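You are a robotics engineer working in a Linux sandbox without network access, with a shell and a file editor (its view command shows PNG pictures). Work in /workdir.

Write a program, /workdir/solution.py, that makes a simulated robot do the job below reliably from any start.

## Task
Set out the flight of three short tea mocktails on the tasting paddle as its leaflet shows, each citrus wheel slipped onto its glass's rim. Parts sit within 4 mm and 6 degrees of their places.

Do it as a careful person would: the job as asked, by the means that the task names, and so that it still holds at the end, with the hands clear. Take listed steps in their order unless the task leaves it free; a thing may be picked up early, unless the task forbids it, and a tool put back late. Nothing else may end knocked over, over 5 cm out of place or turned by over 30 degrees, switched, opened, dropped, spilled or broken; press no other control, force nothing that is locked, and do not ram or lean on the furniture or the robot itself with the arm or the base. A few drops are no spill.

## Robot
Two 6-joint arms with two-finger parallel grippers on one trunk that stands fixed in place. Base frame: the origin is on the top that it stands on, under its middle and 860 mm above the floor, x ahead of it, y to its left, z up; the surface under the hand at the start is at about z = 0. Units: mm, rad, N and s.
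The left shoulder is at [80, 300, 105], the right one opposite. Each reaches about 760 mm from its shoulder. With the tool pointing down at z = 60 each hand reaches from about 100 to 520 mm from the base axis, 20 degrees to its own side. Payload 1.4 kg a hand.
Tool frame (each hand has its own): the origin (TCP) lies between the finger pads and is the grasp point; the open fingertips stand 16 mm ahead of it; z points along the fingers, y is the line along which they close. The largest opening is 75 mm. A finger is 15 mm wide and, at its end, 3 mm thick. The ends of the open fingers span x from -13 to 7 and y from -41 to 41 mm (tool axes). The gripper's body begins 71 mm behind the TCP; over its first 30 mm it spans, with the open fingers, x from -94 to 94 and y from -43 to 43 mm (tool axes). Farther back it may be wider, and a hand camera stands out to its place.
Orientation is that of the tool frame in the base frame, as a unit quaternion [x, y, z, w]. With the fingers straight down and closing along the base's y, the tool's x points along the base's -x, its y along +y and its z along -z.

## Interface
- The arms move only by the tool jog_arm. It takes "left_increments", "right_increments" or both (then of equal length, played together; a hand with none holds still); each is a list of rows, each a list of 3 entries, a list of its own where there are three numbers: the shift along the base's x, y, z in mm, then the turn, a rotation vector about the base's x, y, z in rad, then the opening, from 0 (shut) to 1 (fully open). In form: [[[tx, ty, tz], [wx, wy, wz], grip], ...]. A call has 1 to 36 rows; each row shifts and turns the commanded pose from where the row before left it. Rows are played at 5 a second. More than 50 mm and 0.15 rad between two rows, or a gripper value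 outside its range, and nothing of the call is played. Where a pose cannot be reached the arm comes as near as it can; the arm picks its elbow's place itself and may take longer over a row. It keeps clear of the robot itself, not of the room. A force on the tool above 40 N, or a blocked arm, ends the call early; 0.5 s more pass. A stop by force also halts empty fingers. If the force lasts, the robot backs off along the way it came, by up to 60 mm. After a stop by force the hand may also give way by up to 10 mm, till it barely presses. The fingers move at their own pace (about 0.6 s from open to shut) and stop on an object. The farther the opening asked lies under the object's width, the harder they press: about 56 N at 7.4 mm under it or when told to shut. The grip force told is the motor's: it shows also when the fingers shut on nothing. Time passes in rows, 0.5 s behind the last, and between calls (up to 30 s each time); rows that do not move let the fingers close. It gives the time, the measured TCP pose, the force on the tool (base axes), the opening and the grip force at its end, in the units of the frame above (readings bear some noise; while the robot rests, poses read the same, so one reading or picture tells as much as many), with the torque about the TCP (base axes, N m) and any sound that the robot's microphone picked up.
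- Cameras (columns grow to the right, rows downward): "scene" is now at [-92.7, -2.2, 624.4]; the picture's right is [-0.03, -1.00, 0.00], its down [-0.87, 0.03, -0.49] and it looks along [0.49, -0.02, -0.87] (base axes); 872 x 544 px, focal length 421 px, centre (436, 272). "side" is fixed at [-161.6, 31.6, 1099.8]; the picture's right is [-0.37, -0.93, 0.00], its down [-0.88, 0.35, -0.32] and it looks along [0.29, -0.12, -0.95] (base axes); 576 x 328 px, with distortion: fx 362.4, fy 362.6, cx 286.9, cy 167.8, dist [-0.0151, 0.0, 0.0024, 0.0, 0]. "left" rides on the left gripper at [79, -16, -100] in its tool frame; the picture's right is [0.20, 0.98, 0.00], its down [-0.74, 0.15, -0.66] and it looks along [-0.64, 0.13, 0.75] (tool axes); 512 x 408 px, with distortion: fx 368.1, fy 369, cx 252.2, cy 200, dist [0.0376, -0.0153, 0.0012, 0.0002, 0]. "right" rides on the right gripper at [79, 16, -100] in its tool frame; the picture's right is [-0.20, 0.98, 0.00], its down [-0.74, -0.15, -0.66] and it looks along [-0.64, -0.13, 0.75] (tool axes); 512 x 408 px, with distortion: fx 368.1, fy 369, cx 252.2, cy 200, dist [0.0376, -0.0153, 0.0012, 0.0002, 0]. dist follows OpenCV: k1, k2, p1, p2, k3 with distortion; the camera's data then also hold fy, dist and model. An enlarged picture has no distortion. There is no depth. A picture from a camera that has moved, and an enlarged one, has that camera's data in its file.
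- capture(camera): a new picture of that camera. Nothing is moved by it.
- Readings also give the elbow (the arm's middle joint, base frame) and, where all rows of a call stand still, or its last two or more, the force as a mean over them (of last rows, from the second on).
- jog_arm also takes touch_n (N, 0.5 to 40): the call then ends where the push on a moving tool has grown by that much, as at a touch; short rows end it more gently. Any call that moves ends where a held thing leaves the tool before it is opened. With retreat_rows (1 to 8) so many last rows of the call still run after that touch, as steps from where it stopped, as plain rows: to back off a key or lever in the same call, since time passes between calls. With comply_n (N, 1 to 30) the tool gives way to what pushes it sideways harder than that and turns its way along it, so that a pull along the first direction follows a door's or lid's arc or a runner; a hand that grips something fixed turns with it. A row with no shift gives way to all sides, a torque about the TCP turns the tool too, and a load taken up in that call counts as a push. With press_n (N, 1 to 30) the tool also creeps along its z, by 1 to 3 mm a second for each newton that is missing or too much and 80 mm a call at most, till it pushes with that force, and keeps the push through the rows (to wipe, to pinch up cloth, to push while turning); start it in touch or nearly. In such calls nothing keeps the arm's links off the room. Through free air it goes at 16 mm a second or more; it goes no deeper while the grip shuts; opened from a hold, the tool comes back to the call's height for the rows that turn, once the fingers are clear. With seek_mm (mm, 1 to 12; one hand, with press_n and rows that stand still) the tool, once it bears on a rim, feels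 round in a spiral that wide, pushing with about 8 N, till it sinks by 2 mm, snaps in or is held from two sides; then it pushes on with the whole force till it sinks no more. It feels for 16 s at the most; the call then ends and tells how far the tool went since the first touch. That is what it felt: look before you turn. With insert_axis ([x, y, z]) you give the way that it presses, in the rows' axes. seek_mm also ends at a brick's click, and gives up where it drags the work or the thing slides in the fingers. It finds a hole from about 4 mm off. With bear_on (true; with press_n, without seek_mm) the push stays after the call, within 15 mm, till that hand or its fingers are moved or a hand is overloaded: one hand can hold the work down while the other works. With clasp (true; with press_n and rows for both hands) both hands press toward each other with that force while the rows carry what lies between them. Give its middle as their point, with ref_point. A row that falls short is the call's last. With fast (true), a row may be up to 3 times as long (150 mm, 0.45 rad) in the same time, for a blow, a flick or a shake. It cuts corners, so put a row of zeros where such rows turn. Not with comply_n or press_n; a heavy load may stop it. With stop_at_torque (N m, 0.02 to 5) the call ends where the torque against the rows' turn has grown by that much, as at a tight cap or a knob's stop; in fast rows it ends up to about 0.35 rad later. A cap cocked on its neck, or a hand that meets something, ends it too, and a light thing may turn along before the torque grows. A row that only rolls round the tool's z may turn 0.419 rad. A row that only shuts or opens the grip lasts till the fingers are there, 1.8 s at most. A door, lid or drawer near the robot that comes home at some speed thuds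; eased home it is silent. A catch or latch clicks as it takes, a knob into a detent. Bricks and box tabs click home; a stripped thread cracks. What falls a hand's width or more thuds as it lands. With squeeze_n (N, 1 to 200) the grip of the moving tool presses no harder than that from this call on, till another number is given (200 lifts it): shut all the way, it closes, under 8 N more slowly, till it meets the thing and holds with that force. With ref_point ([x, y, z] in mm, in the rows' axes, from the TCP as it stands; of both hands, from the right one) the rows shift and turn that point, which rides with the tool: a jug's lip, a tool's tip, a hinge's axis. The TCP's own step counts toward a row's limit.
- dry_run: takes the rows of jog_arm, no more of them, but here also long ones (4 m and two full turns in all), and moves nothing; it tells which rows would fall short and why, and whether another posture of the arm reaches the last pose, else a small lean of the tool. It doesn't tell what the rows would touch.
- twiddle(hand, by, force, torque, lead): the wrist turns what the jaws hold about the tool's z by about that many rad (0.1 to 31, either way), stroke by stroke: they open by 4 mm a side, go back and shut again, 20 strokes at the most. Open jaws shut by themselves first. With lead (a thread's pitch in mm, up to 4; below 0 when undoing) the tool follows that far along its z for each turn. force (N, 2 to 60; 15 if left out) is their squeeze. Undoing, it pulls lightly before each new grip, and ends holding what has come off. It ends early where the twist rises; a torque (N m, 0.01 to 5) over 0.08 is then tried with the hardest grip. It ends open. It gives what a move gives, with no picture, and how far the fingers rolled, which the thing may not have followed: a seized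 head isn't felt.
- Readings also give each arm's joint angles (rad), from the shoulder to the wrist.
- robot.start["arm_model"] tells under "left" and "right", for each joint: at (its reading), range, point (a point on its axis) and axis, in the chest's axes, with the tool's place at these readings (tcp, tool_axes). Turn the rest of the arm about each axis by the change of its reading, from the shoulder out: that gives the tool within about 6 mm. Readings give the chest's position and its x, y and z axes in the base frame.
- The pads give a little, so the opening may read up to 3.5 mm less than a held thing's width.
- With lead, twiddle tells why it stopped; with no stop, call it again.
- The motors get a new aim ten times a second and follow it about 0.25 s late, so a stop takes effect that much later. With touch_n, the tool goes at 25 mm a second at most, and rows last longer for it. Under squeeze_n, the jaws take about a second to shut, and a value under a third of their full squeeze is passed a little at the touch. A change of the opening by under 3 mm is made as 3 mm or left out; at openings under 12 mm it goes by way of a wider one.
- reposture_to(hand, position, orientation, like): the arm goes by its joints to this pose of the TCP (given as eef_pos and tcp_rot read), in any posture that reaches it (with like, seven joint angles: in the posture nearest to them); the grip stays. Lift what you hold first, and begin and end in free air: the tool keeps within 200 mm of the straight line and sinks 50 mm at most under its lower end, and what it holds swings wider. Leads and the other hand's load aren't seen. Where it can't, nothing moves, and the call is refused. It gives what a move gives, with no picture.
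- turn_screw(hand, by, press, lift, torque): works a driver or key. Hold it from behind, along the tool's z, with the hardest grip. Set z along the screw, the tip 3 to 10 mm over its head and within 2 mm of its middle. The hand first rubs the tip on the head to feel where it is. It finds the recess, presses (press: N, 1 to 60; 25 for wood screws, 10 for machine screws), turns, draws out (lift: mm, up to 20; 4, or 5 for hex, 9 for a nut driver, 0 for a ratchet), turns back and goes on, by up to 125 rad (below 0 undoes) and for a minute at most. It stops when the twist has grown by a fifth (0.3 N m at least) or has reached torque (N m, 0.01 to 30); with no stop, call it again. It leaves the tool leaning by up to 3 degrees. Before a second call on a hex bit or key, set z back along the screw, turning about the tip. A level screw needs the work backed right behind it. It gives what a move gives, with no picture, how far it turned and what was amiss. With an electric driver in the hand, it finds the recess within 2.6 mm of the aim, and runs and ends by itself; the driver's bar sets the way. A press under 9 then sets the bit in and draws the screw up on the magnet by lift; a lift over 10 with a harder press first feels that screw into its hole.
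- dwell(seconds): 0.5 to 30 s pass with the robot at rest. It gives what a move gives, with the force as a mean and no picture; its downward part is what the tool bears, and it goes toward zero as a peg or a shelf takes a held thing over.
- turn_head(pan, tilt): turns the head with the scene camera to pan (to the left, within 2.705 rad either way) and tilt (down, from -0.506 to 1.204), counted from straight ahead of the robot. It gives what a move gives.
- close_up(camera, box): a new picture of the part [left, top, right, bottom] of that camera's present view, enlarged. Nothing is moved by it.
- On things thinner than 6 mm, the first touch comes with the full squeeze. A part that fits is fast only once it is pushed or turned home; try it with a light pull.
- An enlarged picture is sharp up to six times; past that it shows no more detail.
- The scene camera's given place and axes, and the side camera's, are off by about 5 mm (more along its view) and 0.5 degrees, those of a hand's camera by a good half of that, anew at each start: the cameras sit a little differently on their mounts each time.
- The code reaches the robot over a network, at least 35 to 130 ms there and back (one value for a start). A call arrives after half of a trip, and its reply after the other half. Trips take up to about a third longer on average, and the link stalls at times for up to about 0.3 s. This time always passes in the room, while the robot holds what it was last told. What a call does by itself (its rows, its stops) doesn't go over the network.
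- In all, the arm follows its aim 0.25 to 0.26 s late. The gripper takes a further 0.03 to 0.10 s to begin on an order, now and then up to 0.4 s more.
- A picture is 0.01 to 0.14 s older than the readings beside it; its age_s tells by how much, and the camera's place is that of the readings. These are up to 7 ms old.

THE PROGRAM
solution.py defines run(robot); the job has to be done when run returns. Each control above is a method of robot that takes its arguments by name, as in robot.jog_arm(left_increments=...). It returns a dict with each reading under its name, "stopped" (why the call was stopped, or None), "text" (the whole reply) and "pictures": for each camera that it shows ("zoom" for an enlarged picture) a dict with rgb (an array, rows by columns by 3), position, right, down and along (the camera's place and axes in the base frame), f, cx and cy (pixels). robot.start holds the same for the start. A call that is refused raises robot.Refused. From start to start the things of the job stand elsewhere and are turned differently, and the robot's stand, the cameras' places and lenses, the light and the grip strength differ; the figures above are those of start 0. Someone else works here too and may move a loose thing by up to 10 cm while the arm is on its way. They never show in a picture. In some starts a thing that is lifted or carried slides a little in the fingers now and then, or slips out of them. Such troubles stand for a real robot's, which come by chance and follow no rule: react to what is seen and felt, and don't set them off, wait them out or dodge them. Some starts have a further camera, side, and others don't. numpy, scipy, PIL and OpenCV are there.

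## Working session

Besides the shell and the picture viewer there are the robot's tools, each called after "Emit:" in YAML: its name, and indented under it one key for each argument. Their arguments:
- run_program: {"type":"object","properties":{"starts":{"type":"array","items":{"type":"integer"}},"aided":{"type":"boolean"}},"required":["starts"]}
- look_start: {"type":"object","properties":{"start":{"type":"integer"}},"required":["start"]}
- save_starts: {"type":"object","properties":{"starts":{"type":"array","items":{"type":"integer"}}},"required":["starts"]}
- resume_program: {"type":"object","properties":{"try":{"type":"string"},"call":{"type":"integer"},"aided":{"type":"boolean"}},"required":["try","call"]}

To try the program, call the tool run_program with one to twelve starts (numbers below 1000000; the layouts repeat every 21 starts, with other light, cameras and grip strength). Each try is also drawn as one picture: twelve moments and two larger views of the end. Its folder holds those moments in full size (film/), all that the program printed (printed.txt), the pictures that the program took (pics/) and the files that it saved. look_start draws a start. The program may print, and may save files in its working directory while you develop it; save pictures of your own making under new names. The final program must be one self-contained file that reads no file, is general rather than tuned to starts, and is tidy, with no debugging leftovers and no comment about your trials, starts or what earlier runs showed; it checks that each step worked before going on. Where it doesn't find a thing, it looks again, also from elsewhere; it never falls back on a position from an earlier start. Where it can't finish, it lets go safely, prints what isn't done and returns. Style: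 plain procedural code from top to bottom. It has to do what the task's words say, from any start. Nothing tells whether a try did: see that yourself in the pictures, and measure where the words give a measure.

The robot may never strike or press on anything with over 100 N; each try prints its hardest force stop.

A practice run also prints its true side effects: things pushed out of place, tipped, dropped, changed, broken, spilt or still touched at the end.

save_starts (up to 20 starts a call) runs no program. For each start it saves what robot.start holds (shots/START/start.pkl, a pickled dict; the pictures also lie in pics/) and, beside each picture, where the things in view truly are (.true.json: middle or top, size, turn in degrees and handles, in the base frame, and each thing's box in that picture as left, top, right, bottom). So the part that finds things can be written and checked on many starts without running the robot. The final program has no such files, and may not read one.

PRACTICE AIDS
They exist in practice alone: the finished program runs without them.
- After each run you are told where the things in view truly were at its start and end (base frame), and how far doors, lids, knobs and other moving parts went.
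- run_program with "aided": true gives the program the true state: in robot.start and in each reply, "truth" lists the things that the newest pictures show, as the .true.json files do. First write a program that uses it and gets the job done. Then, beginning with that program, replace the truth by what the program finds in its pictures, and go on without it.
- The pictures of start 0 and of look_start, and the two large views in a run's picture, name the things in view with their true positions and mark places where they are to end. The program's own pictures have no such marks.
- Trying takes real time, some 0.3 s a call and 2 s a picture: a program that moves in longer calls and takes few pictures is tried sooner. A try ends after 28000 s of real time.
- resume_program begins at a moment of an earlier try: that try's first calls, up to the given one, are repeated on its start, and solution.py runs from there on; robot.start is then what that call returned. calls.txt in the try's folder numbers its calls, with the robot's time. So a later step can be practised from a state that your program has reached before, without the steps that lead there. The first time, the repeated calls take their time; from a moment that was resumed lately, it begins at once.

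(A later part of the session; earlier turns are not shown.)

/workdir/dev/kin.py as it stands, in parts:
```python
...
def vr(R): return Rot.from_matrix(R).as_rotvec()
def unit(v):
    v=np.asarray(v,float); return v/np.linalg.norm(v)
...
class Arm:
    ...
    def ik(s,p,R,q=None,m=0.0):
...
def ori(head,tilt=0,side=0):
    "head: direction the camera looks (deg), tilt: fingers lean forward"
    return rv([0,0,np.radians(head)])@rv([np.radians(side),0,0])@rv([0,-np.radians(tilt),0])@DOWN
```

Emit:
run_program:
  starts: [0]

```text
start 0: the program ran to its end; ended at 29 s after 29 calls; force stops 0; side effects: none; picture: runs/004_start0/film.png
truly, at the start (base frame, mm): tasting paddle middle [332.0, -9.0, 9.0], turned -92.0 degrees; small tulip glass middle [400.0, 229.0, 45.0], turned -12.0 degrees; ice ball middle [319.0, 243.0, 15.0], turned 102.0 degrees; orange wheel middle [335.0, -280.0, 27.0], turned -88.0 degrees; red mocktail flask middle [66.0, -104.0, 49.0], turned 22.0 degrees; red name card middle [460.0, 15.0, 26.0], turned -90.0 degrees; small tulip glass middle [317.0, 351.0, 45.0], turned -83.0 degrees; ice ball middle [382.0, 454.0, 15.0], turned -25.0 degrees; lemon wheel middle [219.0, -285.0, 27.0], turned -88.0 degrees; yellow mocktail flask middle [268.0, -449.0, 49.0], turned 3.0 degrees; yellow name card middle [459.0, -61.0, 26.0], turned -90.0 degrees; small tulip glass middle [398.0, 318.0, 45.0], turned -80.0 degrees; ice ball middle [107.0, 103.0, 15.0], turned 100.0 degrees; lime wheel middle [277.0, -283.0, 27.0], turned -88.0 degrees; green mocktail flask middle [446.0, -297.0, 49.0], turned 177.0 degrees; green name card middle [460.0, 91.0, 26.0], turned -90.0 degrees
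truly, at the end (base frame, mm): tasting paddle middle [332.0, -9.0, 9.0], turned -92.0 degrees; small tulip glass middle [400.0, 229.0, 45.0], turned -12.0 degrees; ice ball middle [319.0, 243.0, 15.0], turned 102.0 degrees; orange wheel middle [335.0, -280.0, 27.0], turned -88.0 degrees; red mocktail flask middle [66.0, -104.0, 49.0], turned 22.0 degrees; red name card middle [460.0, 15.0, 26.0], turned -90.0 degrees; small tulip glass middle [317.0, 351.0, 45.0], turned -83.0 degrees; ice ball middle [382.0, 454.0, 15.0], turned -25.0 degrees; lemon wheel middle [219.0, -285.0, 27.0], turned -88.0 degrees; yellow mocktail flask middle [268.0, -449.0, 49.0], turned 3.0 degrees; yellow name card middle [459.0, -61.0, 26.0], turned -90.0 degrees; small tulip glass middle [398.0, 318.0, 45.0], turned -80.0 degrees; ice ball middle [107.0, 103.0, 15.0], turned 100.0 degrees; lime wheel middle [277.0, -283.0, 27.0], turned -88.0 degrees; green mocktail flask middle [446.0, -297.0, 49.0], turned 177.0 degrees; green name card middle [460.0, 91.0, 26.0], turned -90.0 degrees
right 1.2 None err [-1.8  2.1 -0.4] [ 0.4  0.8 -0.3] [3.2, 0.7, 2.1] [0.002, 0.169, 0.0, 1.494, 1.403, 1.564, 0.009] []
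t: 1.2
left_eef_pos: [399.9, 296.4, 126.7]
left_tcp_rot: [-0.004, 1.0, -0.004, 0.003]
left_ft_force: [-0.3, -0.9, -0.4]
left_torque: [0.0, -0.03, -0.01]
left_width: 75.0
left_grasp_force: 0.0
left_joint angles: [0.005, 0.433, 0.0, 1.288, 1.414, 1.562, 0.014]
left_elbow: [191.1, 298.8, 344.9]
right_eef_pos: [348.2, -297.9, 159.6]
right_tcp_rot: [0.003, 0.999, 0.003, 0.037]
right_ft_force: [3.2, 0.7, 2.1]
right_torque: [0.06, 0.05, -0.05]
right_width: 75.0
right_grasp_force: 0.1
right_joint angles: [0.002, 0.169, 0.0, 1.494, 1.403, 1.564, 0.009]
right_elbow: [125.1, -300.0, 364.9]
right joints allow a turn about the tool's z of: [2.094, -2.094]
chest position: [-0.0, 0.1, 105.1]
chest axes: [[1.0, 0.0, 0.0], [0.0, 1.0, 0.0], [0.0, 0.0, 1.0]]
head pan, tilt: [-0.033, 1.063]
right 2.1 None err [-0.6  2.  -0.7] [ 0.4  0.4 -0.3] [6.0, 0.5, 2.3] [0.002, 0.169, 0.0, 1.496, 1.396, 1.564, 0.009] []
right 2.9 None err [-0.6  2.  -0.7] [ 0.4  0.4 -0.3] [4.5, 0.6, 1.6] [0.002, 0.169, 0.0, 1.496, 1.396, 1.564, 0.009] []
right 3.8 None err [-0.7  2.  -0.7] [ 0.4  0.4 -0.3] [3.3, 0.3, 2.3] [0.002, 0.169, 0.0, 1.496, 1.396, 1.564, 0.009] []
right 6.6 None err [-0.5  0.5 -0.1] [ 0.9  0.2 -0.6] [-2.4, -4.5, -3.0] [0.913, 0.253, 0.0, 1.389, 1.403, 1.564, 0.051] []
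right 8.9 None err [ 0.9  0.3 -0.6] [ 0.3 -0.2  1.5] [4.4, 4.7, 2.0] [0.819, 0.283, 0.0, 1.365, 1.487, 1.569, 0.792] []
right 12.7 None err [-1.2 -0.6 -1.2] [-0.1  0.2 -1.7] [3.1, 5.2, 3.0] [0.995, 0.318, 0.0, 1.321, 1.508, 1.567, -0.548] []
right 16.7 None err [ 1.6  0.  -3.3] [-0.7  0.1 -0.6] [-0.3, 1.1, 2.2] [0.614, -0.431, 0.0, 2.403, -0.379, 0.627, -0.016] []
right 18.3 None err [ 1.4  0.2 -1.3] [ 0.  -0.  -0.2] [0.7, -0.2, -1.2] [0.613, -0.429, 0.0, 2.41, -0.412, 0.618, 0.0] []
right 19.2 None err [ 1.4  0.2 -1.1] [ 0.1 -0.1 -0.3] [-0.6, -0.1, -2.8] [0.613, -0.429, 0.0, 2.409, -0.412, 0.618, 0.0] []
right 22.0 None err [ 1.6  0.5 -2.9] [-0.1 -0.8 -0.7] [-0.6, 0.1, 2.0] [0.534, -0.274, 0.0, 2.396, -0.548, 0.546, 0.983] []
right 26.0 None err [-2.2  0.8 -2.9] [-0.4  2.2  0.8] [3.4, 1.6, 2.8] [0.695, -0.529, 0.0, 2.505, -0.396, 0.681, -0.717] []
right 27.9 None err [-1.2  0.2 -2.3] [-0.1  0.9  0.6] [0.8, 0.6, 1.6] [0.693, -0.532, 0.0, 2.51, -0.403, 0.686, -0.737] []
right 28.8 None err [-1.2  0.2 -2.4] [-0.2  0.9  0.4] [1.2, 0.2, 1.8] [0.693, -0.532, 0.0, 2.51, -0.403, 0.686, -0.737] []
```

```bash
cd /workdir; cat > dev/mont.py <<'E'
import sys,cv2,numpy as np
out=sys.argv[1]; cols=int(sys.argv[2]); w=int(sys.argv[3]); fs=sys.argv[4:]
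ims=[]
for f in fs:
    im=cv2.imread(f); im=cv2.resize(im,(w,int(im.shape[0]*w/im.shape[1])),interpolation=cv2.INTER_AREA)
    cv2.putText(im,f.split('/')[-1][:-4],(4,14),0,.45,(0,255,255),1); ims.append(im)
h=max(i.shape[0] for i in ims); ims=[cv2.copyMakeBorder(i,0,h-i.shape[0],0,0,0) for i in ims]
while len(ims)%cols: ims.append(ims[0]*0)
cv2.imwrite(out,np.vstack([np.hstack(ims[i:i+cols]) for i in range(0,len(ims),cols)]))
E
python3 dev/mont.py tmp/a.png 3 600 runs/004_start0/pics/*zoom.png runs/004_start0/pics/02*right.png; ls runs/004_start0/pics/*png
```

```text
runs/004_start0/pics/000_left.png
runs/004_start0/pics/000_right.png
runs/004_start0/pics/000_scene.png
runs/004_start0/pics/000_side.png
runs/004_start0/pics/008_scene.png
runs/004_start0/pics/009_zoom.png
runs/004_start0/pics/011_scene.png
runs/004_start0/pics/012_zoom.png
runs/004_start0/pics/014_scene.png
runs/004_start0/pics/015_zoom.png
runs/004_start0/pics/018_scene.png
runs/004_start0/pics/019_zoom.png
runs/004_start0/pics/021_scene.png
runs/004_start0/pics/022_zoom.png
runs/004_start0/pics/024_scene.png
runs/004_start0/pics/025_zoom.png
runs/004_start0/pics/026_right.png
runs/004_start0/pics/029_scene.png
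runs/004_start0/pics/030_zoom.png
```

View /workdir/tmp/a.png

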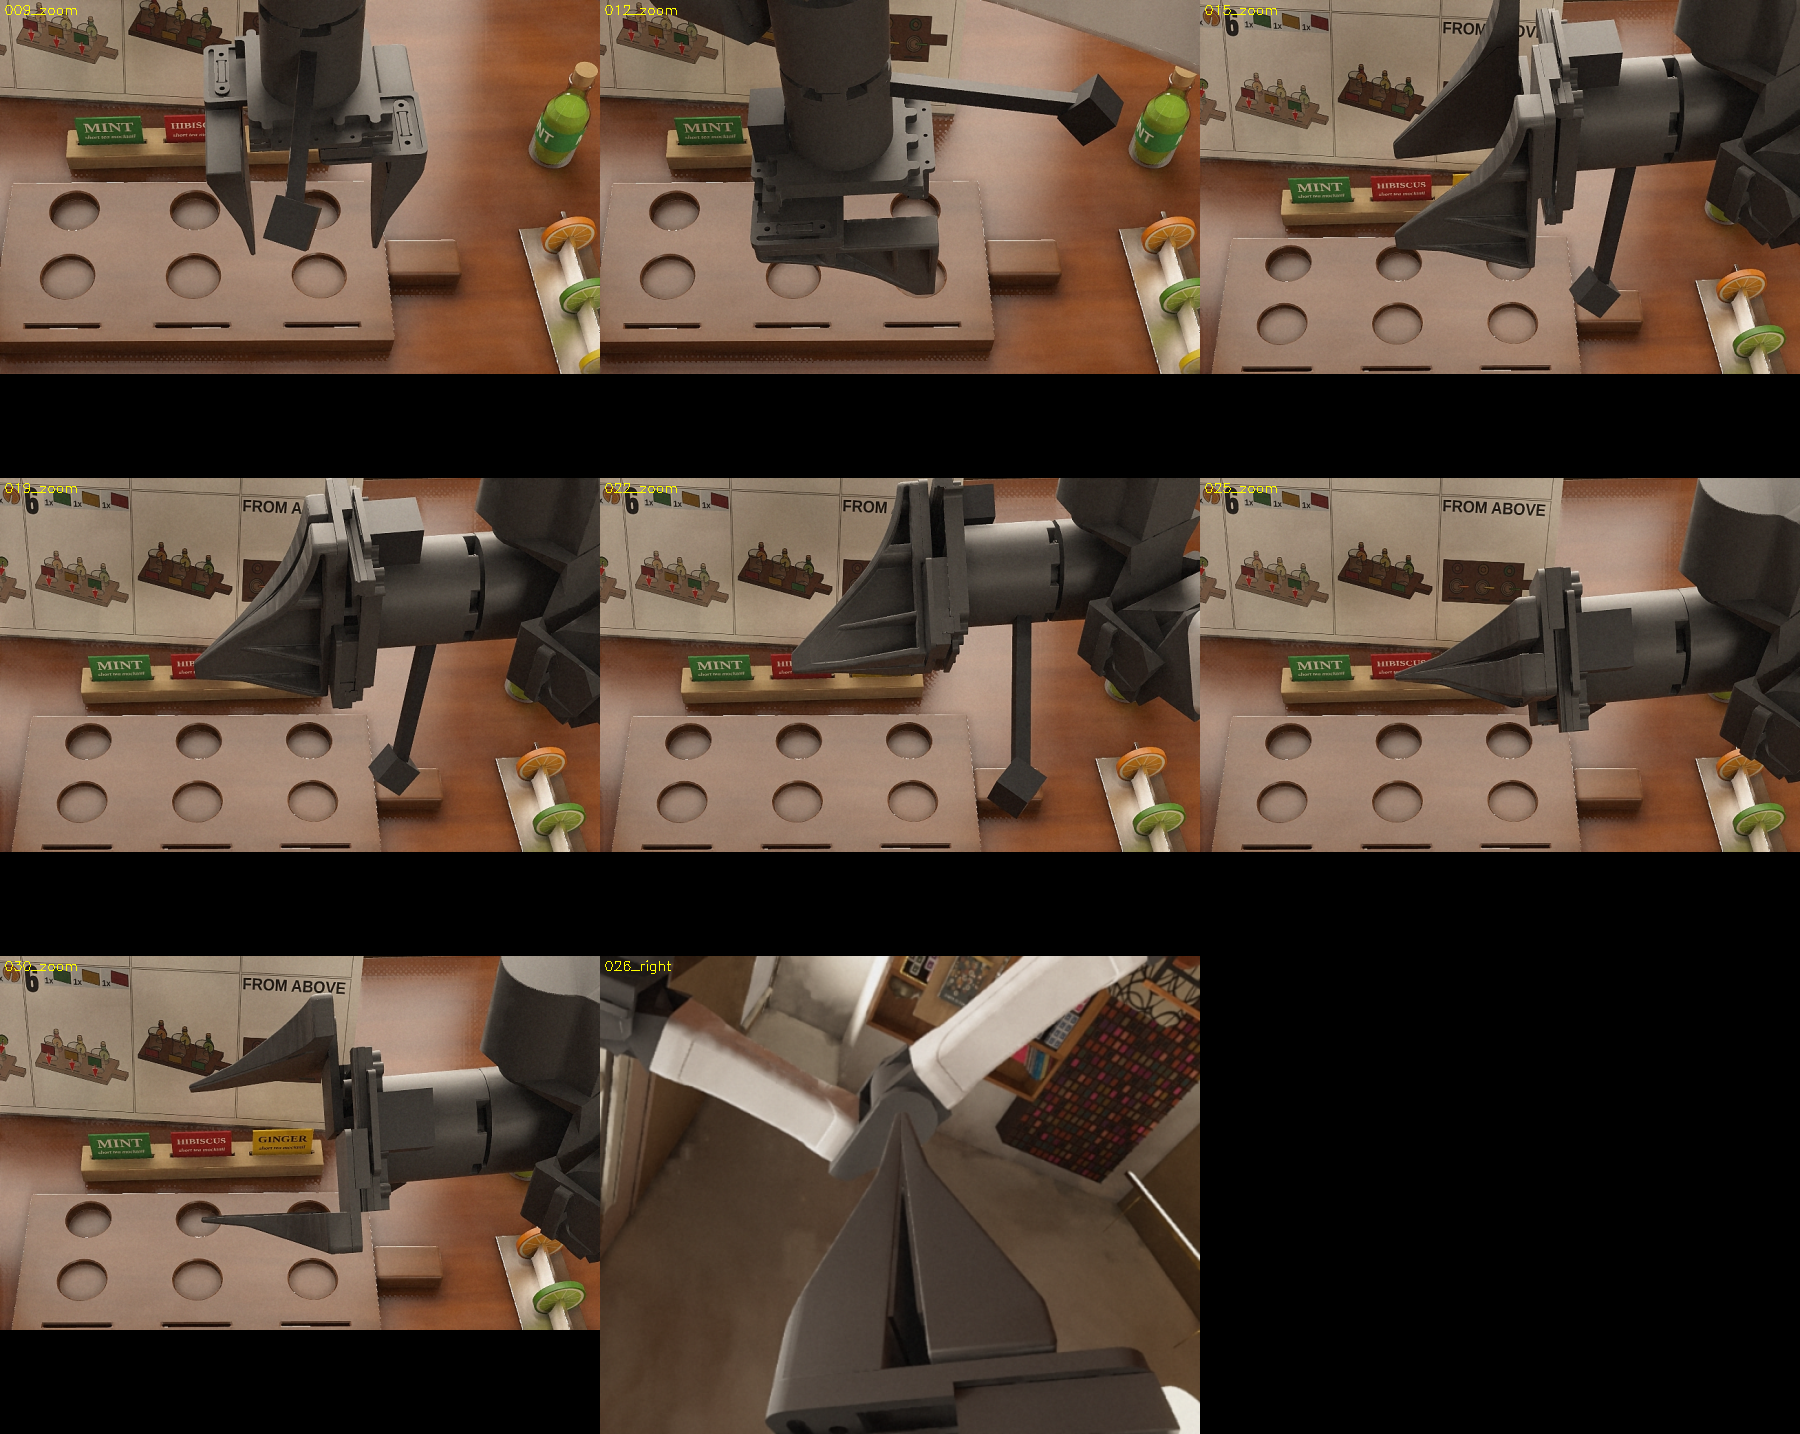

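```bash
cd /workdir; cat > dev/logw.py <<'E'

import pickle as _pk, sys as _sys, traceback as _tb
class _Log:
    def __init__(s,robot):
        s.r=robot; s.start=robot.start; s.Refused=robot.Refused; s.L=[('start',{},s.strip(robot.start))]
    def strip(s,r):
        d=dict(r); d['pictures']={k:{a:b for a,b in v.items() if a!='rgb'} for k,v in r.get('pictures',{}).items()}; return d
    def __getattr__(s,n):
        def f(**k):
            try: r=getattr(s.r,n)(**k)
            except s.Refused as e:
                s.L.append((n,k,{'refused':str(e)})); raise
            s.L.append((n,k,s.strip(r))); return r
        return f
_run=run
def run(robot):
    lg=_Log(robot); globals()['_LG']=lg; so=_sys.stdout; fo=open('log.txt','w')
    class W:
        nl=True
        def write(s,t):
            if s.nl and t.strip(): fo.write('[%d] '%(len(lg.L)-1))
            fo.write(t); fo.flush(); s.nl=t.endswith('\n')
        def flush(s): pass
    _sys.stdout=W()
    try: _run(lg)
    except Exception:
        t=_tb.format_exc(); print(t); so.write(t[-600:])
    finally:
        _sys.stdout=so; fo.close(); _pk.dump(lg.L,open('log.pkl','wb'))
E
cat > dev/expc.py <<'E'
def pose(r,h): return np.array(r[h+'_eef_pos']),Rot.from_quat(r[h+'_tcp_rot']).as_matrix()
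class X:
    def __init__(s,robot):
        s.r=robot; r=robot.start; s.cmd={h:pose(r,h) for h in('left','right')}; s.cam=r['pictures'].get('scene')
        s.arm={h:Arm(r,h) for h in('left','right')}
    def go(s,h,p,R,g,step=25,**k):
        p0,R0=s.cmd[h]; dp=np.array(p)-p0; w=vr(R@R0.T)
        n=int(max(np.linalg.norm(dp)/step,np.linalg.norm(w)/.12))+1
        r=s.r.jog_arm(**{h+'_increments':[[list(dp/n),list(w/n),g]]*n+[[[0,0,0],[0,0,0],g]]*2},**k)
        s.cmd[h]=(np.array(p,float),R); pm,Rm=pose(r,h)
        print(h,r['t'],r['stopped'],'err',(pm-p).round(1),np.degrees(vr(Rm@R.T)).round(1),r[h+'_ft_force'],r[h+'_width'],r[h+'_grasp_force'])
        return r
    def zoom(s,p,half=110,c=None,camera='scene'):
        c=c or s.cam
        v=np.array(p)-c['position']; z=v@c['along']; u=c['cx']+c['f']*(v@c['right'])/z; w=c['cy']+c['f']*(v@c['down'])/z
        hh=half*c['f']/z
        return s.r.close_up(camera=camera,box=[int(u-1.6*hh),int(w-hh),int(u+1.6*hh),int(w+hh)])
    def scene(s):
        r=s.r.capture(camera='scene'); s.cam=r['pictures']['scene']; return r
E
cat > dev/exp2.py <<'E'
def run(robot):
    x=X(robot); T={t['name']:np.array(t['centre']) for t in robot.start['truth']}
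    def park(h):
        sg=1 if h=='left' else -1
        for az in(0,45,90,125):
            a=np.radians(az*sg); x.go(h,[60+260*np.cos(a),300*sg+260*np.sin(a),230],ori(az*sg,25),1)
    def unpark(h):
        sg=1 if h=='left' else -1
        for az in(90,45,0):
            a=np.radians(az*sg); x.go(h,[60+260*np.cos(a),300*sg+260*np.sin(a),230],ori(az*sg,25),1)
    park('left');park('right')
    robot.turn_head(pan=0,tilt=1.1); x.scene()
    P=T['tasting paddle']
    x.zoom(P,125); x.zoom(P+[0,90,0],75); x.zoom(P+[0,-90,0],75)
    x.zoom(T['lime wheel'],85); x.zoom(T['red name card'],75); x.zoom(T['small tulip glass'],70); x.zoom(T['red mocktail flask'],70)
    rng=np.random.default_rng(1)
    for h in('right','left'):
        sg=1 if h=='left' else -1
        unpark(h); n=0
        while n<16:
            p=np.array([rng.uniform(P[0]-60,P[0]+40),rng.uniform(P[1]-90,P[1]+110),rng.uniform(130,170)])
            az=np.degrees(np.arctan2(p[1]-300*sg,p[0]-60)); hd=az+rng.uniform(-50,50); R=ori(hd,rng.uniform(-5,25),rng.uniform(-10,10))
            if not x.arm[h].ik(p,R,m=.05)[1]: continue
            c=p+R@[79,-16*sg,-100]; al=R@[-.64,.13*sg,.75]; hit=c+al*(18-c[2])/al[2]
            if np.abs(hit[0]-P[0])>130 or abs(hit[1]-P[1]-30)>190: continue
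            x.go(h,p,R,1); robot.capture(camera=h); n+=1
        x.go(h,[320,300*sg,230],ori(0,25),1)
E
cat dev/kin.py dev/expc.py dev/exp2.py dev/logw.py > solution.py
```

```text
(no output)
```

Emit:
run_program:
  starts: [0,4,9]
  aided: true

```text
start 0: the program ran to its end; ended at 120 s after 89 calls; force stops 0; side effects: none; picture: runs/005_start0/film.png
truly, at the start (base frame, mm): tasting paddle middle [332.0, -9.0, 9.0], turned -92.0 degrees; small tulip glass middle [400.0, 229.0, 45.0], turned -12.0 degrees; ice ball middle [319.0, 243.0, 15.0], turned 102.0 degrees; orange wheel middle [335.0, -280.0, 27.0], turned -88.0 degrees; red mocktail flask middle [66.0, -104.0, 49.0], turned 22.0 degrees; red name card middle [460.0, 15.0, 26.0], turned -90.0 degrees; small tulip glass middle [317.0, 351.0, 45.0], turned -83.0 degrees; ice ball middle [382.0, 454.0, 15.0], turned -25.0 degrees; lemon wheel middle [219.0, -285.0, 27.0], turned -88.0 degrees; yellow mocktail flask middle [268.0, -449.0, 49.0], turned 3.0 degrees; yellow name card middle [459.0, -61.0, 26.0], turned -90.0 degrees; small tulip glass middle [398.0, 318.0, 45.0], turned -80.0 degrees; ice ball middle [107.0, 103.0, 15.0], turned 100.0 degrees; lime wheel middle [277.0, -283.0, 27.0], turned -88.0 degrees; green mocktail flask middle [446.0, -297.0, 49.0], turned 177.0 degrees; green name card middle [460.0, 91.0, 26.0], turned -90.0 degrees
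truly, at the end (base frame, mm): tasting paddle middle [332.0, -9.0, 9.0], turned -92.0 degrees; small tulip glass middle [400.0, 229.0, 45.0], turned -12.0 degrees; ice ball middle [319.0, 243.0, 15.0], turned 102.0 degrees; orange wheel middle [335.0, -280.0, 27.0], turned -88.0 degrees; red mocktail flask middle [66.0, -104.0, 49.0], turned 22.0 degrees; red name card middle [460.0, 15.0, 26.0], turned -90.0 degrees; small tulip glass middle [317.0, 351.0, 45.0], turned -83.0 degrees; ice ball middle [382.0, 454.0, 15.0], turned -25.0 degrees; lemon wheel middle [219.0, -285.0, 27.0], turned -88.0 degrees; yellow mocktail flask middle [268.0, -449.0, 49.0], turned 3.0 degrees; yellow name card middle [459.0, -61.0, 26.0], turned -90.0 degrees; small tulip glass middle [398.0, 318.0, 45.0], turned -80.0 degrees; ice ball middle [107.0, 103.0, 15.0], turned 100.0 degrees; lime wheel middle [277.0, -283.0, 27.0], turned -88.0 degrees; green mocktail flask middle [446.0, -297.0, 49.0], turned 177.0 degrees; green name card middle [460.0, 91.0, 26.0], turned -90.0 degrees

start 4: the program ran to its end; ended at 115 s after 89 calls; force stops 0; side effects: none; picture: runs/005_start4/film.png
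truly, at the start (base frame, mm): tasting paddle middle [325.0, 94.0, 9.0], turned -94.0 degrees; small tulip glass middle [340.0, 538.0, 45.0], turned 80.0 degrees; ice ball middle [147.0, 429.0, 15.0], turned 83.0 degrees; orange wheel middle [376.0, -222.0, 27.0], turned -112.0 degrees; red mocktail flask middle [161.0, -88.0, 49.0], turned -161.0 degrees; red name card middle [452.0, 151.0, 26.0], turned -91.0 degrees; small tulip glass middle [446.0, 472.0, 45.0], turned 67.0 degrees; ice ball middle [144.0, 133.0, 15.0], turned -141.0 degrees; lemon wheel middle [269.0, -178.0, 27.0], turned -112.0 degrees; yellow mocktail flask middle [222.0, -306.0, 49.0], turned 146.0 degrees; yellow name card middle [451.0, 75.0, 26.0], turned -91.0 degrees; small tulip glass middle [466.0, 358.0, 45.0], turned 27.0 degrees; ice ball middle [390.0, 342.0, 15.0], turned -116.0 degrees; lime wheel middle [323.0, -200.0, 27.0], turned -112.0 degrees; green mocktail flask middle [319.0, -310.0, 49.0], turned -142.0 degrees; green name card middle [454.0, 227.0, 26.0], turned -91.0 degrees
truly, at the end (base frame, mm): tasting paddle middle [325.0, 94.0, 9.0], turned -94.0 degrees; small tulip glass middle [340.0, 538.0, 45.0], turned 80.0 degrees; ice ball middle [147.0, 429.0, 15.0], turned 83.0 degrees; orange wheel middle [376.0, -222.0, 27.0], turned -112.0 degrees; red mocktail flask middle [161.0, -88.0, 49.0], turned -161.0 degrees; red name card middle [452.0, 151.0, 26.0], turned -91.0 degrees; small tulip glass middle [446.0, 472.0, 45.0], turned 67.0 degrees; ice ball middle [144.0, 133.0, 15.0], turned -141.0 degrees; lemon wheel middle [269.0, -178.0, 27.0], turned -112.0 degrees; yellow mocktail flask middle [222.0, -306.0, 49.0], turned 146.0 degrees; yellow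 name card middle [451.0, 75.0, 26.0], turned -91.0 degrees; small tulip glass middle [466.0, 358.0, 45.0], turned 27.0 degrees; ice ball middle [390.0, 342.0, 15.0], turned -116.0 degrees; lime wheel middle [323.0, -200.0, 27.0], turned -112.0 degrees; green mocktail flask middle [319.0, -310.0, 49.0], turned -142.0 degrees; green name card middle [454.0, 227.0, 26.0], turned -91.0 degrees

start 9: the program ran to its end; ended at 117 s after 89 calls; force stops 0; side effects: none; picture: runs/005_start9/film.png
truly, at the start (base frame, mm): tasting paddle middle [272.0, -112.0, 9.0], turned -97.0 degrees; small tulip glass middle [303.0, 145.0, 45.0], turned -171.0 degrees; ice ball middle [377.0, 147.0, 15.0], turned 147.0 degrees; orange wheel middle [383.0, -352.0, 27.0], turned -87.0 degrees; red mocktail flask middle [168.0, -499.0, 49.0], turned -95.0 degrees; red name card middle [431.0, -23.0, 26.0], turned -88.0 degrees; small tulip glass middle [296.0, 299.0, 45.0], turned 90.0 degrees; ice ball middle [136.0, -100.0, 15.0], turned -14.0 degrees; lemon wheel middle [267.0, -358.0, 27.0], turned -87.0 degrees; yellow mocktail flask middle [444.0, -484.0, 49.0], turned 144.0 degrees; yellow name card middle [434.0, -99.0, 26.0], turned -88.0 degrees; small tulip glass middle [398.0, 259.0, 45.0], turned 130.0 degrees; ice ball middle [132.0, 187.0, 15.0], turned -129.0 degrees; lime wheel middle [325.0, -355.0, 27.0], turned -87.0 degrees; green mocktail flask middle [301.0, -441.0, 49.0], turned -9.0 degrees; green name card middle [429.0, 53.0, 26.0], turned -88.0 degrees
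truly, at the end (base frame, mm): tasting paddle middle [272.0, -112.0, 9.0], turned -97.0 degrees; small tulip glass middle [303.0, 145.0, 45.0], turned -171.0 degrees; ice ball middle [377.0, 147.0, 15.0], turned 147.0 degrees; orange wheel middle [383.0, -352.0, 27.0], turned -87.0 degrees; red mocktail flask middle [168.0, -499.0, 49.0], turned -95.0 degrees; red name card middle [431.0, -23.0, 26.0], turned -88.0 degrees; small tulip glass middle [296.0, 299.0, 45.0], turned 90.0 degrees; ice ball middle [136.0, -100.0, 15.0], turned -14.0 degrees; lemon wheel middle [267.0, -358.0, 27.0], turned -87.0 degrees; yellow mocktail flask middle [444.0, -484.0, 49.0], turned 144.0 degrees; yellow name card middle [434.0, -99.0, 26.0], turned -88.0 degrees; small tulip glass middle [398.0, 259.0, 45.0], turned 130.0 degrees; ice ball middle [132.0, 187.0, 15.0], turned -129.0 degrees; lime wheel middle [325.0, -355.0, 27.0], turned -87.0 degrees; green mocktail flask middle [301.0, -441.0, 49.0], turned -9.0 degrees; green name card middle [429.0, 53.0, 26.0], turned -88.0 degrees
```

```bash
cd /workdir; ls runs; ls runs/005_start0; ls runs/005_start0/pics/*png | xargs -n1 basename | tr '\n' ' '; head -12 runs/005_start0/log.txt
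```

```text
002_start0
003_start14
004_start0
005_start0
005_start4
005_start9
calls.txt
film
film.png
log.pkl
log.txt
pics
printed.txt
solution.py
000_left.png 000_right.png 000_scene.png 000_side.png 013_scene.png 014_zoom.png 015_zoom.png 016_zoom.png 017_zoom.png 018_zoom.png 019_zoom.png 020_zoom.png 027_right.png 029_right.png 031_right.png 034_right.png 036_right.png 039_right.png 041_right.png 043_right.png 046_right.png 048_right.png 050_right.png 053_right.png 055_right.png 057_right.png 060_right.png 062_right.png 071_left.png 073_left.png 076_left.png 078_left.png 080_left.png 083_left.png 085_left.png 087_left.png 090_left.png 092_left.png 094_left.png 097_left.png 099_left.png 101_left.png 104_left.png 106_left.png [1] left 2.2 None err [-1.5 -1.5 -0.3] [-0.4  0.2  0.3] [3.0, 0.3, 4.0] 75.0 0.0
[2] left 4.9 None err [-2.7 -1.1 -1.6] [-0.1  0.4  0.3] [-1.9, -2.7, -4.7] 75.0 0.1
[3] left 7.6 None err [ 0.1 -2.6 -1.2] [-0.3  0.2 -0.1] [-0.8, -2.7, -3.1] 75.0 0.1
[4] left 10.0 None err [ 1.6 -2.4 -1. ] [-0.3 -0.3 -0.4] [0.7, -2.1, -2.8] 75.0 0.0
[5] right 12.3 None err [-1.   1.6 -1.3] [ 0.5  0.5 -0.1] [3.2, 1.1, 4.6] 75.0 0.1
[6] right 14.9 None err [-1.7  0.9 -0.2] [0.1 0.4 0.6] [-0.5, 1.6, -2.7] 75.0 0.1
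[7] right 17.6 None err [-1.1  2.3 -0.1] [ 0.3  0.2 -0.1] [0.5, 2.9, -3.3] 75.0 0.2
[8] right 20.0 None err [ 1.4  1.9 -1.1] [ 0.3 -0.1 -0.2] [1.5, 1.4, -2.7] 75.0 0.2
[18] right 25.0 None err [ 0.3  2.2 -0.9] [0.3 0.1 0.1] [0.0, 2.7, -2.8] 75.0 0.2
[19] right 27.6 None err [-0.8  1.8 -1.3] [ 0.5  0.  -0.4] [-2.2, 1.3, -4.3] 75.0 0.0
[20] right 30.3 None err [-2.   0.6 -0.7] [ 0.4  0.4 -0.4] [-3.9, 0.1, -3.5] 75.0 0.1
[21] right 33.6 None err [ 1.1 -2.9 -0.5] [-0.3 -0.5  0.1] [-3.8, -2.7, -2.8] 75.0 0.1
```

```bash
cd /workdir; python3 dev/mont.py tmp/a.png 2 872 runs/005_start0/pics/01{3_scene,4_zoom,7_zoom,8_zoom,9_zoom}.png runs/005_start0/pics/020_zoom.png; python3 dev/mont.py tmp/b.png 4 400 runs/005_start0/pics/0{27,29,31,34,36,39}_right.png runs/005_start4/pics/0[7]*_left.png runs/005_start9/pics/02*_right.png
```

```text
(no output)
```

View /workdir/tmp/a.png

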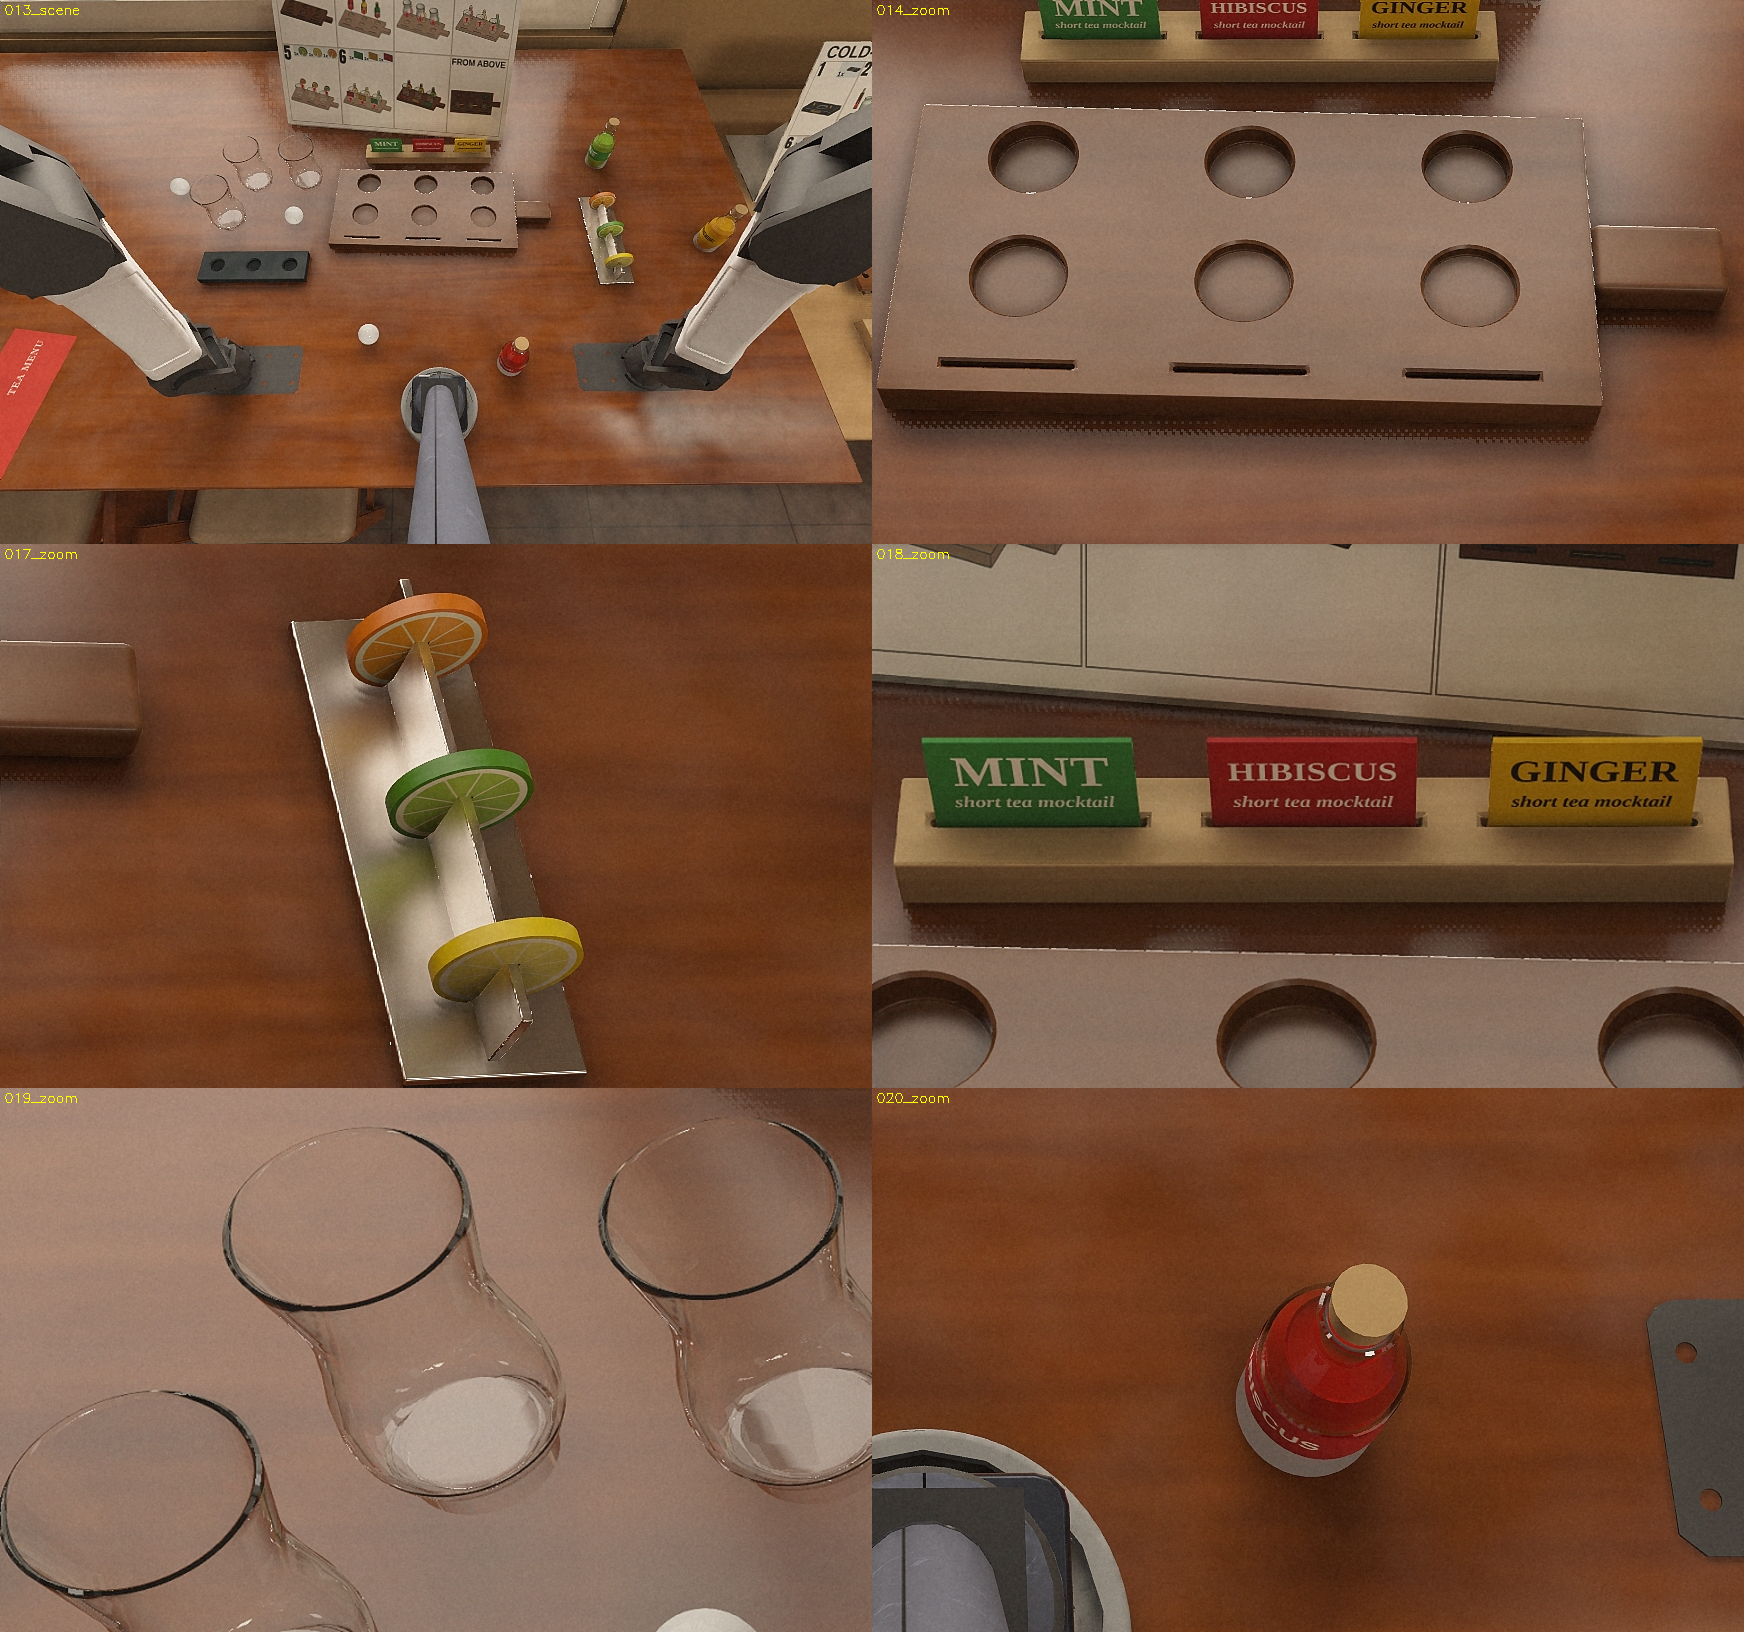

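View /workdir/tmp/b.png

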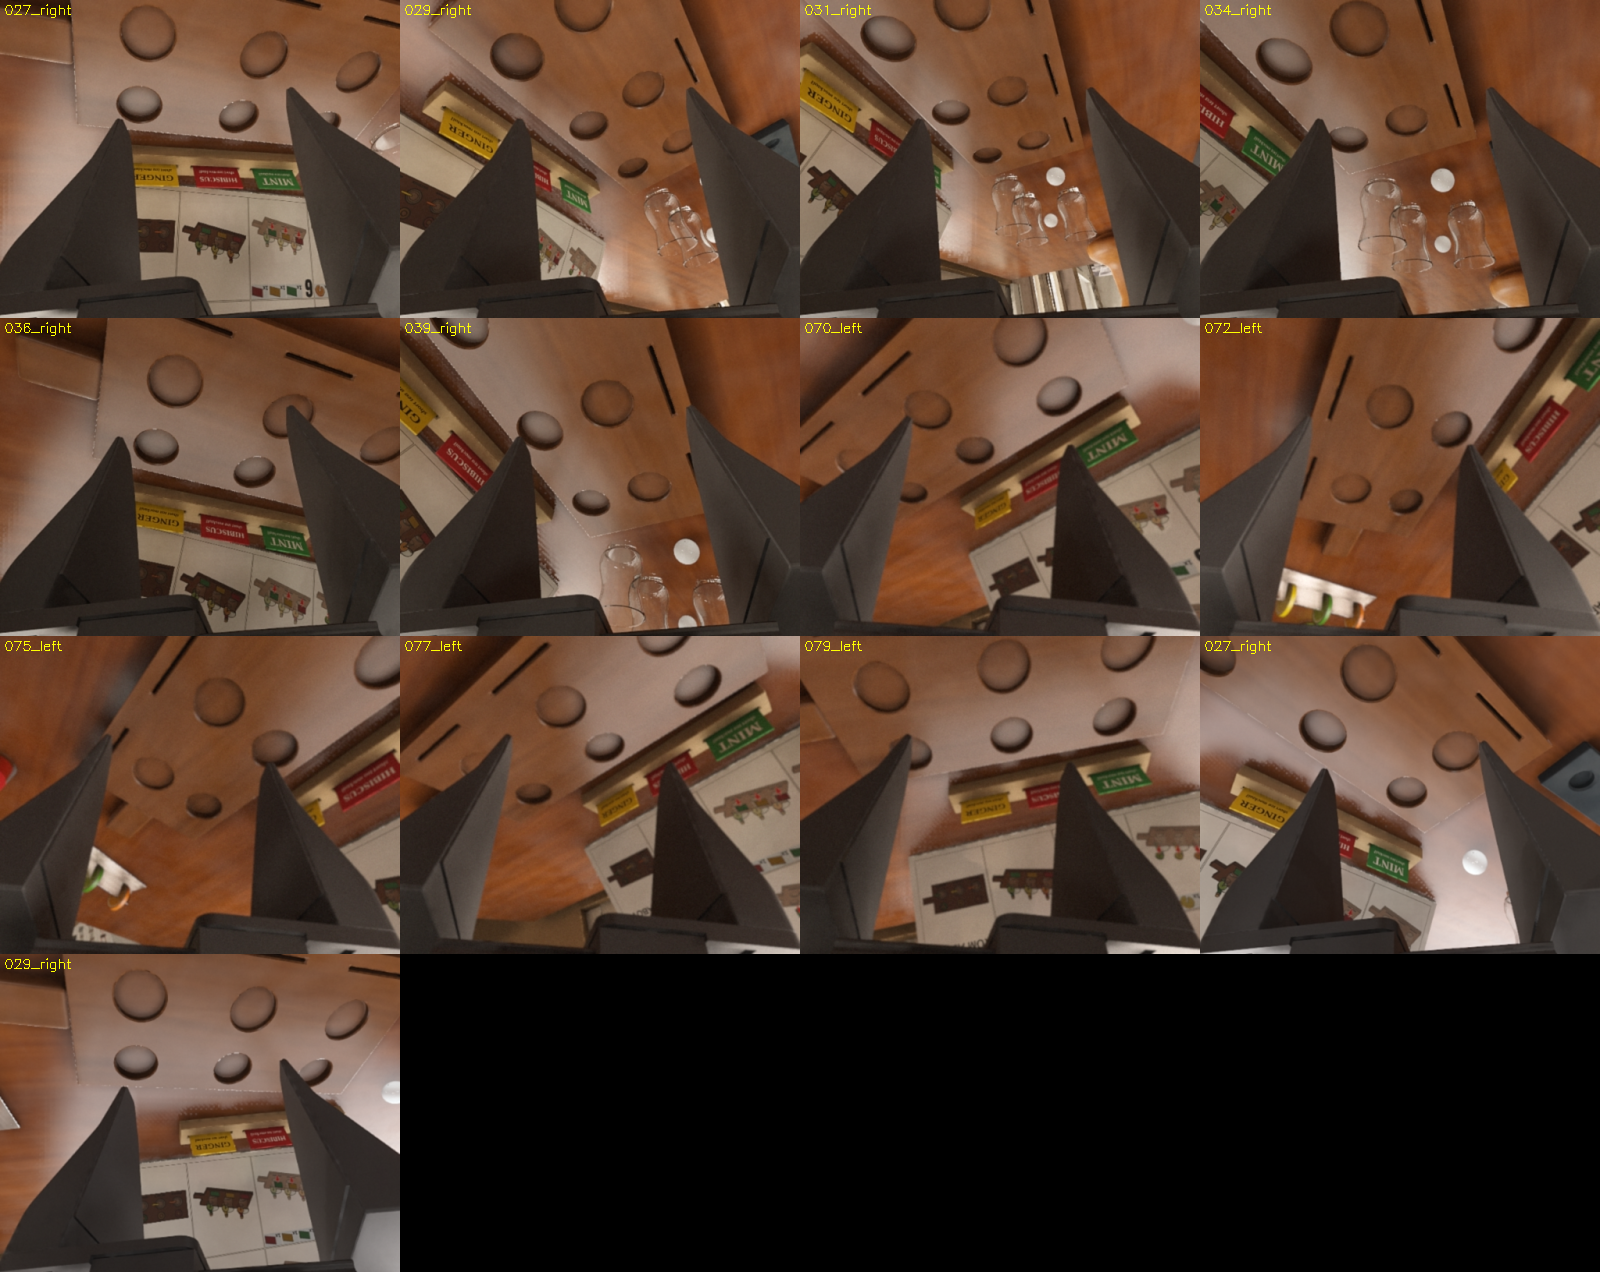

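```bash
cd /workdir; cat > dev/tl.py <<'E'
import sys,glob,json,pickle,os
sys.path.insert(0,'/workdir/dev')
from kin import *
def load(f):
    c=json.load(open(f[:-4]+'.json'))
    for k in('position','right','down','along'): c[k]=np.array(c[k])
    c['rgb']=cv2.imread(f)[:,:,::-1].copy(); return c
def proj(c,P):
    P=np.asarray(P,float); v=P-c['position']; z=v@c['along']; x=v@c['right']/z; y=v@c['down']/z
    if 'dist' in c:
        k1,k2,p1,p2,k3=c['dist']; r2=x*x+y*y; d=1+k1*r2+k2*r2*r2
        x,y=x*d+2*p1*x*y+p2*(r2+2*x*x),y*d+p1*(r2+2*y*y)+2*p2*x*y
    return np.stack([c['cx']+c['f']*x,c['cy']+c.get('fy',c['f'])*y],-1)
def back(c,uv,z):
    uv=np.asarray(uv,float); d=c['along']+np.multiply.outer((uv[...,0]-c['cx'])/c['f'],c['right'])+np.multiply.outer((uv[...,1]-c['cy'])/c['f'],c['down'])
    return c['position']+d*((z-c['position'][2])/d[...,2])[...,None]
def rect(c,o,a,b,ra,rb,s):
    A,B=np.meshgrid(np.arange(ra[0],ra[1],1/s),np.arange(rb[0],rb[1],1/s))
    uv=proj(c,np.asarray(o,float)+A[...,None]*np.asarray(a)+B[...,None]*np.asarray(b)).astype(np.float32)
    im=cv2.remap(c['rgb'],uv[...,0],uv[...,1],cv2.INTER_CUBIC)
    return im
def grid(im,ra,rb,s,st=10):
    im=im.copy()
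    for a in range(int(np.ceil(ra[0]/st))*st,ra[1],st):
        x=int((a-ra[0])*s); cv2.line(im,(x,0),(x,8),(0,255,255)); cv2.putText(im,str(a),(x+1,18),0,.35,(0,255,255))
        for b in range(int(np.ceil(rb[0]/st))*st,rb[1],st): cv2.circle(im,(x,int((b-rb[0])*s)),1,(0,255,255),-1)
    for b in range(int(np.ceil(rb[0]/st))*st,rb[1],st):
        y=int((b-rb[0])*s); cv2.putText(im,str(b),(1,y+4),0,.35,(0,255,255))
    return im
def save(f,im): cv2.imwrite(f,np.ascontiguousarray(im[:,:,::-1]))
E
cat > tmp/g.py <<'E'
import sys; sys.path.insert(0,'dev')
from tl import *
c=load('runs/005_start0/pics/014_zoom.png')
K=back(c,[[51,104.5],[711,118.5],[729.5,405.5],[6,389]],18); print(K.round(1),[np.linalg.norm(K[i]-K[i-1]).round(1) for i in range(4)])
o=K.mean(0); a=unit(K[1]+K[2]-K[0]-K[3]); b=np.cross(a,[0,0,1]); print(o,np.degrees(np.arctan2(a[1],a[0])))
c=load('runs/005_start0/pics/016_zoom.png')
ra,rb=(-30,225),(-85,85)
save('tmp/a.png',grid(rect(c,o,a,b,ra,rb,5),ra,rb,5))
E
python3 tmp/g.py
```

```text
[[ 423.2  176.    18. ]
 [ 414.8 -140.2   18. ]
 [ 256.4 -135.2   18. ]
 [ 264.5  179.2   18. ]] [np.float64(158.7), np.float64(316.3), np.float64(158.5), np.float64(314.5)]
[339.70347409  19.97623955  18.        ] -91.50336220126047
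```

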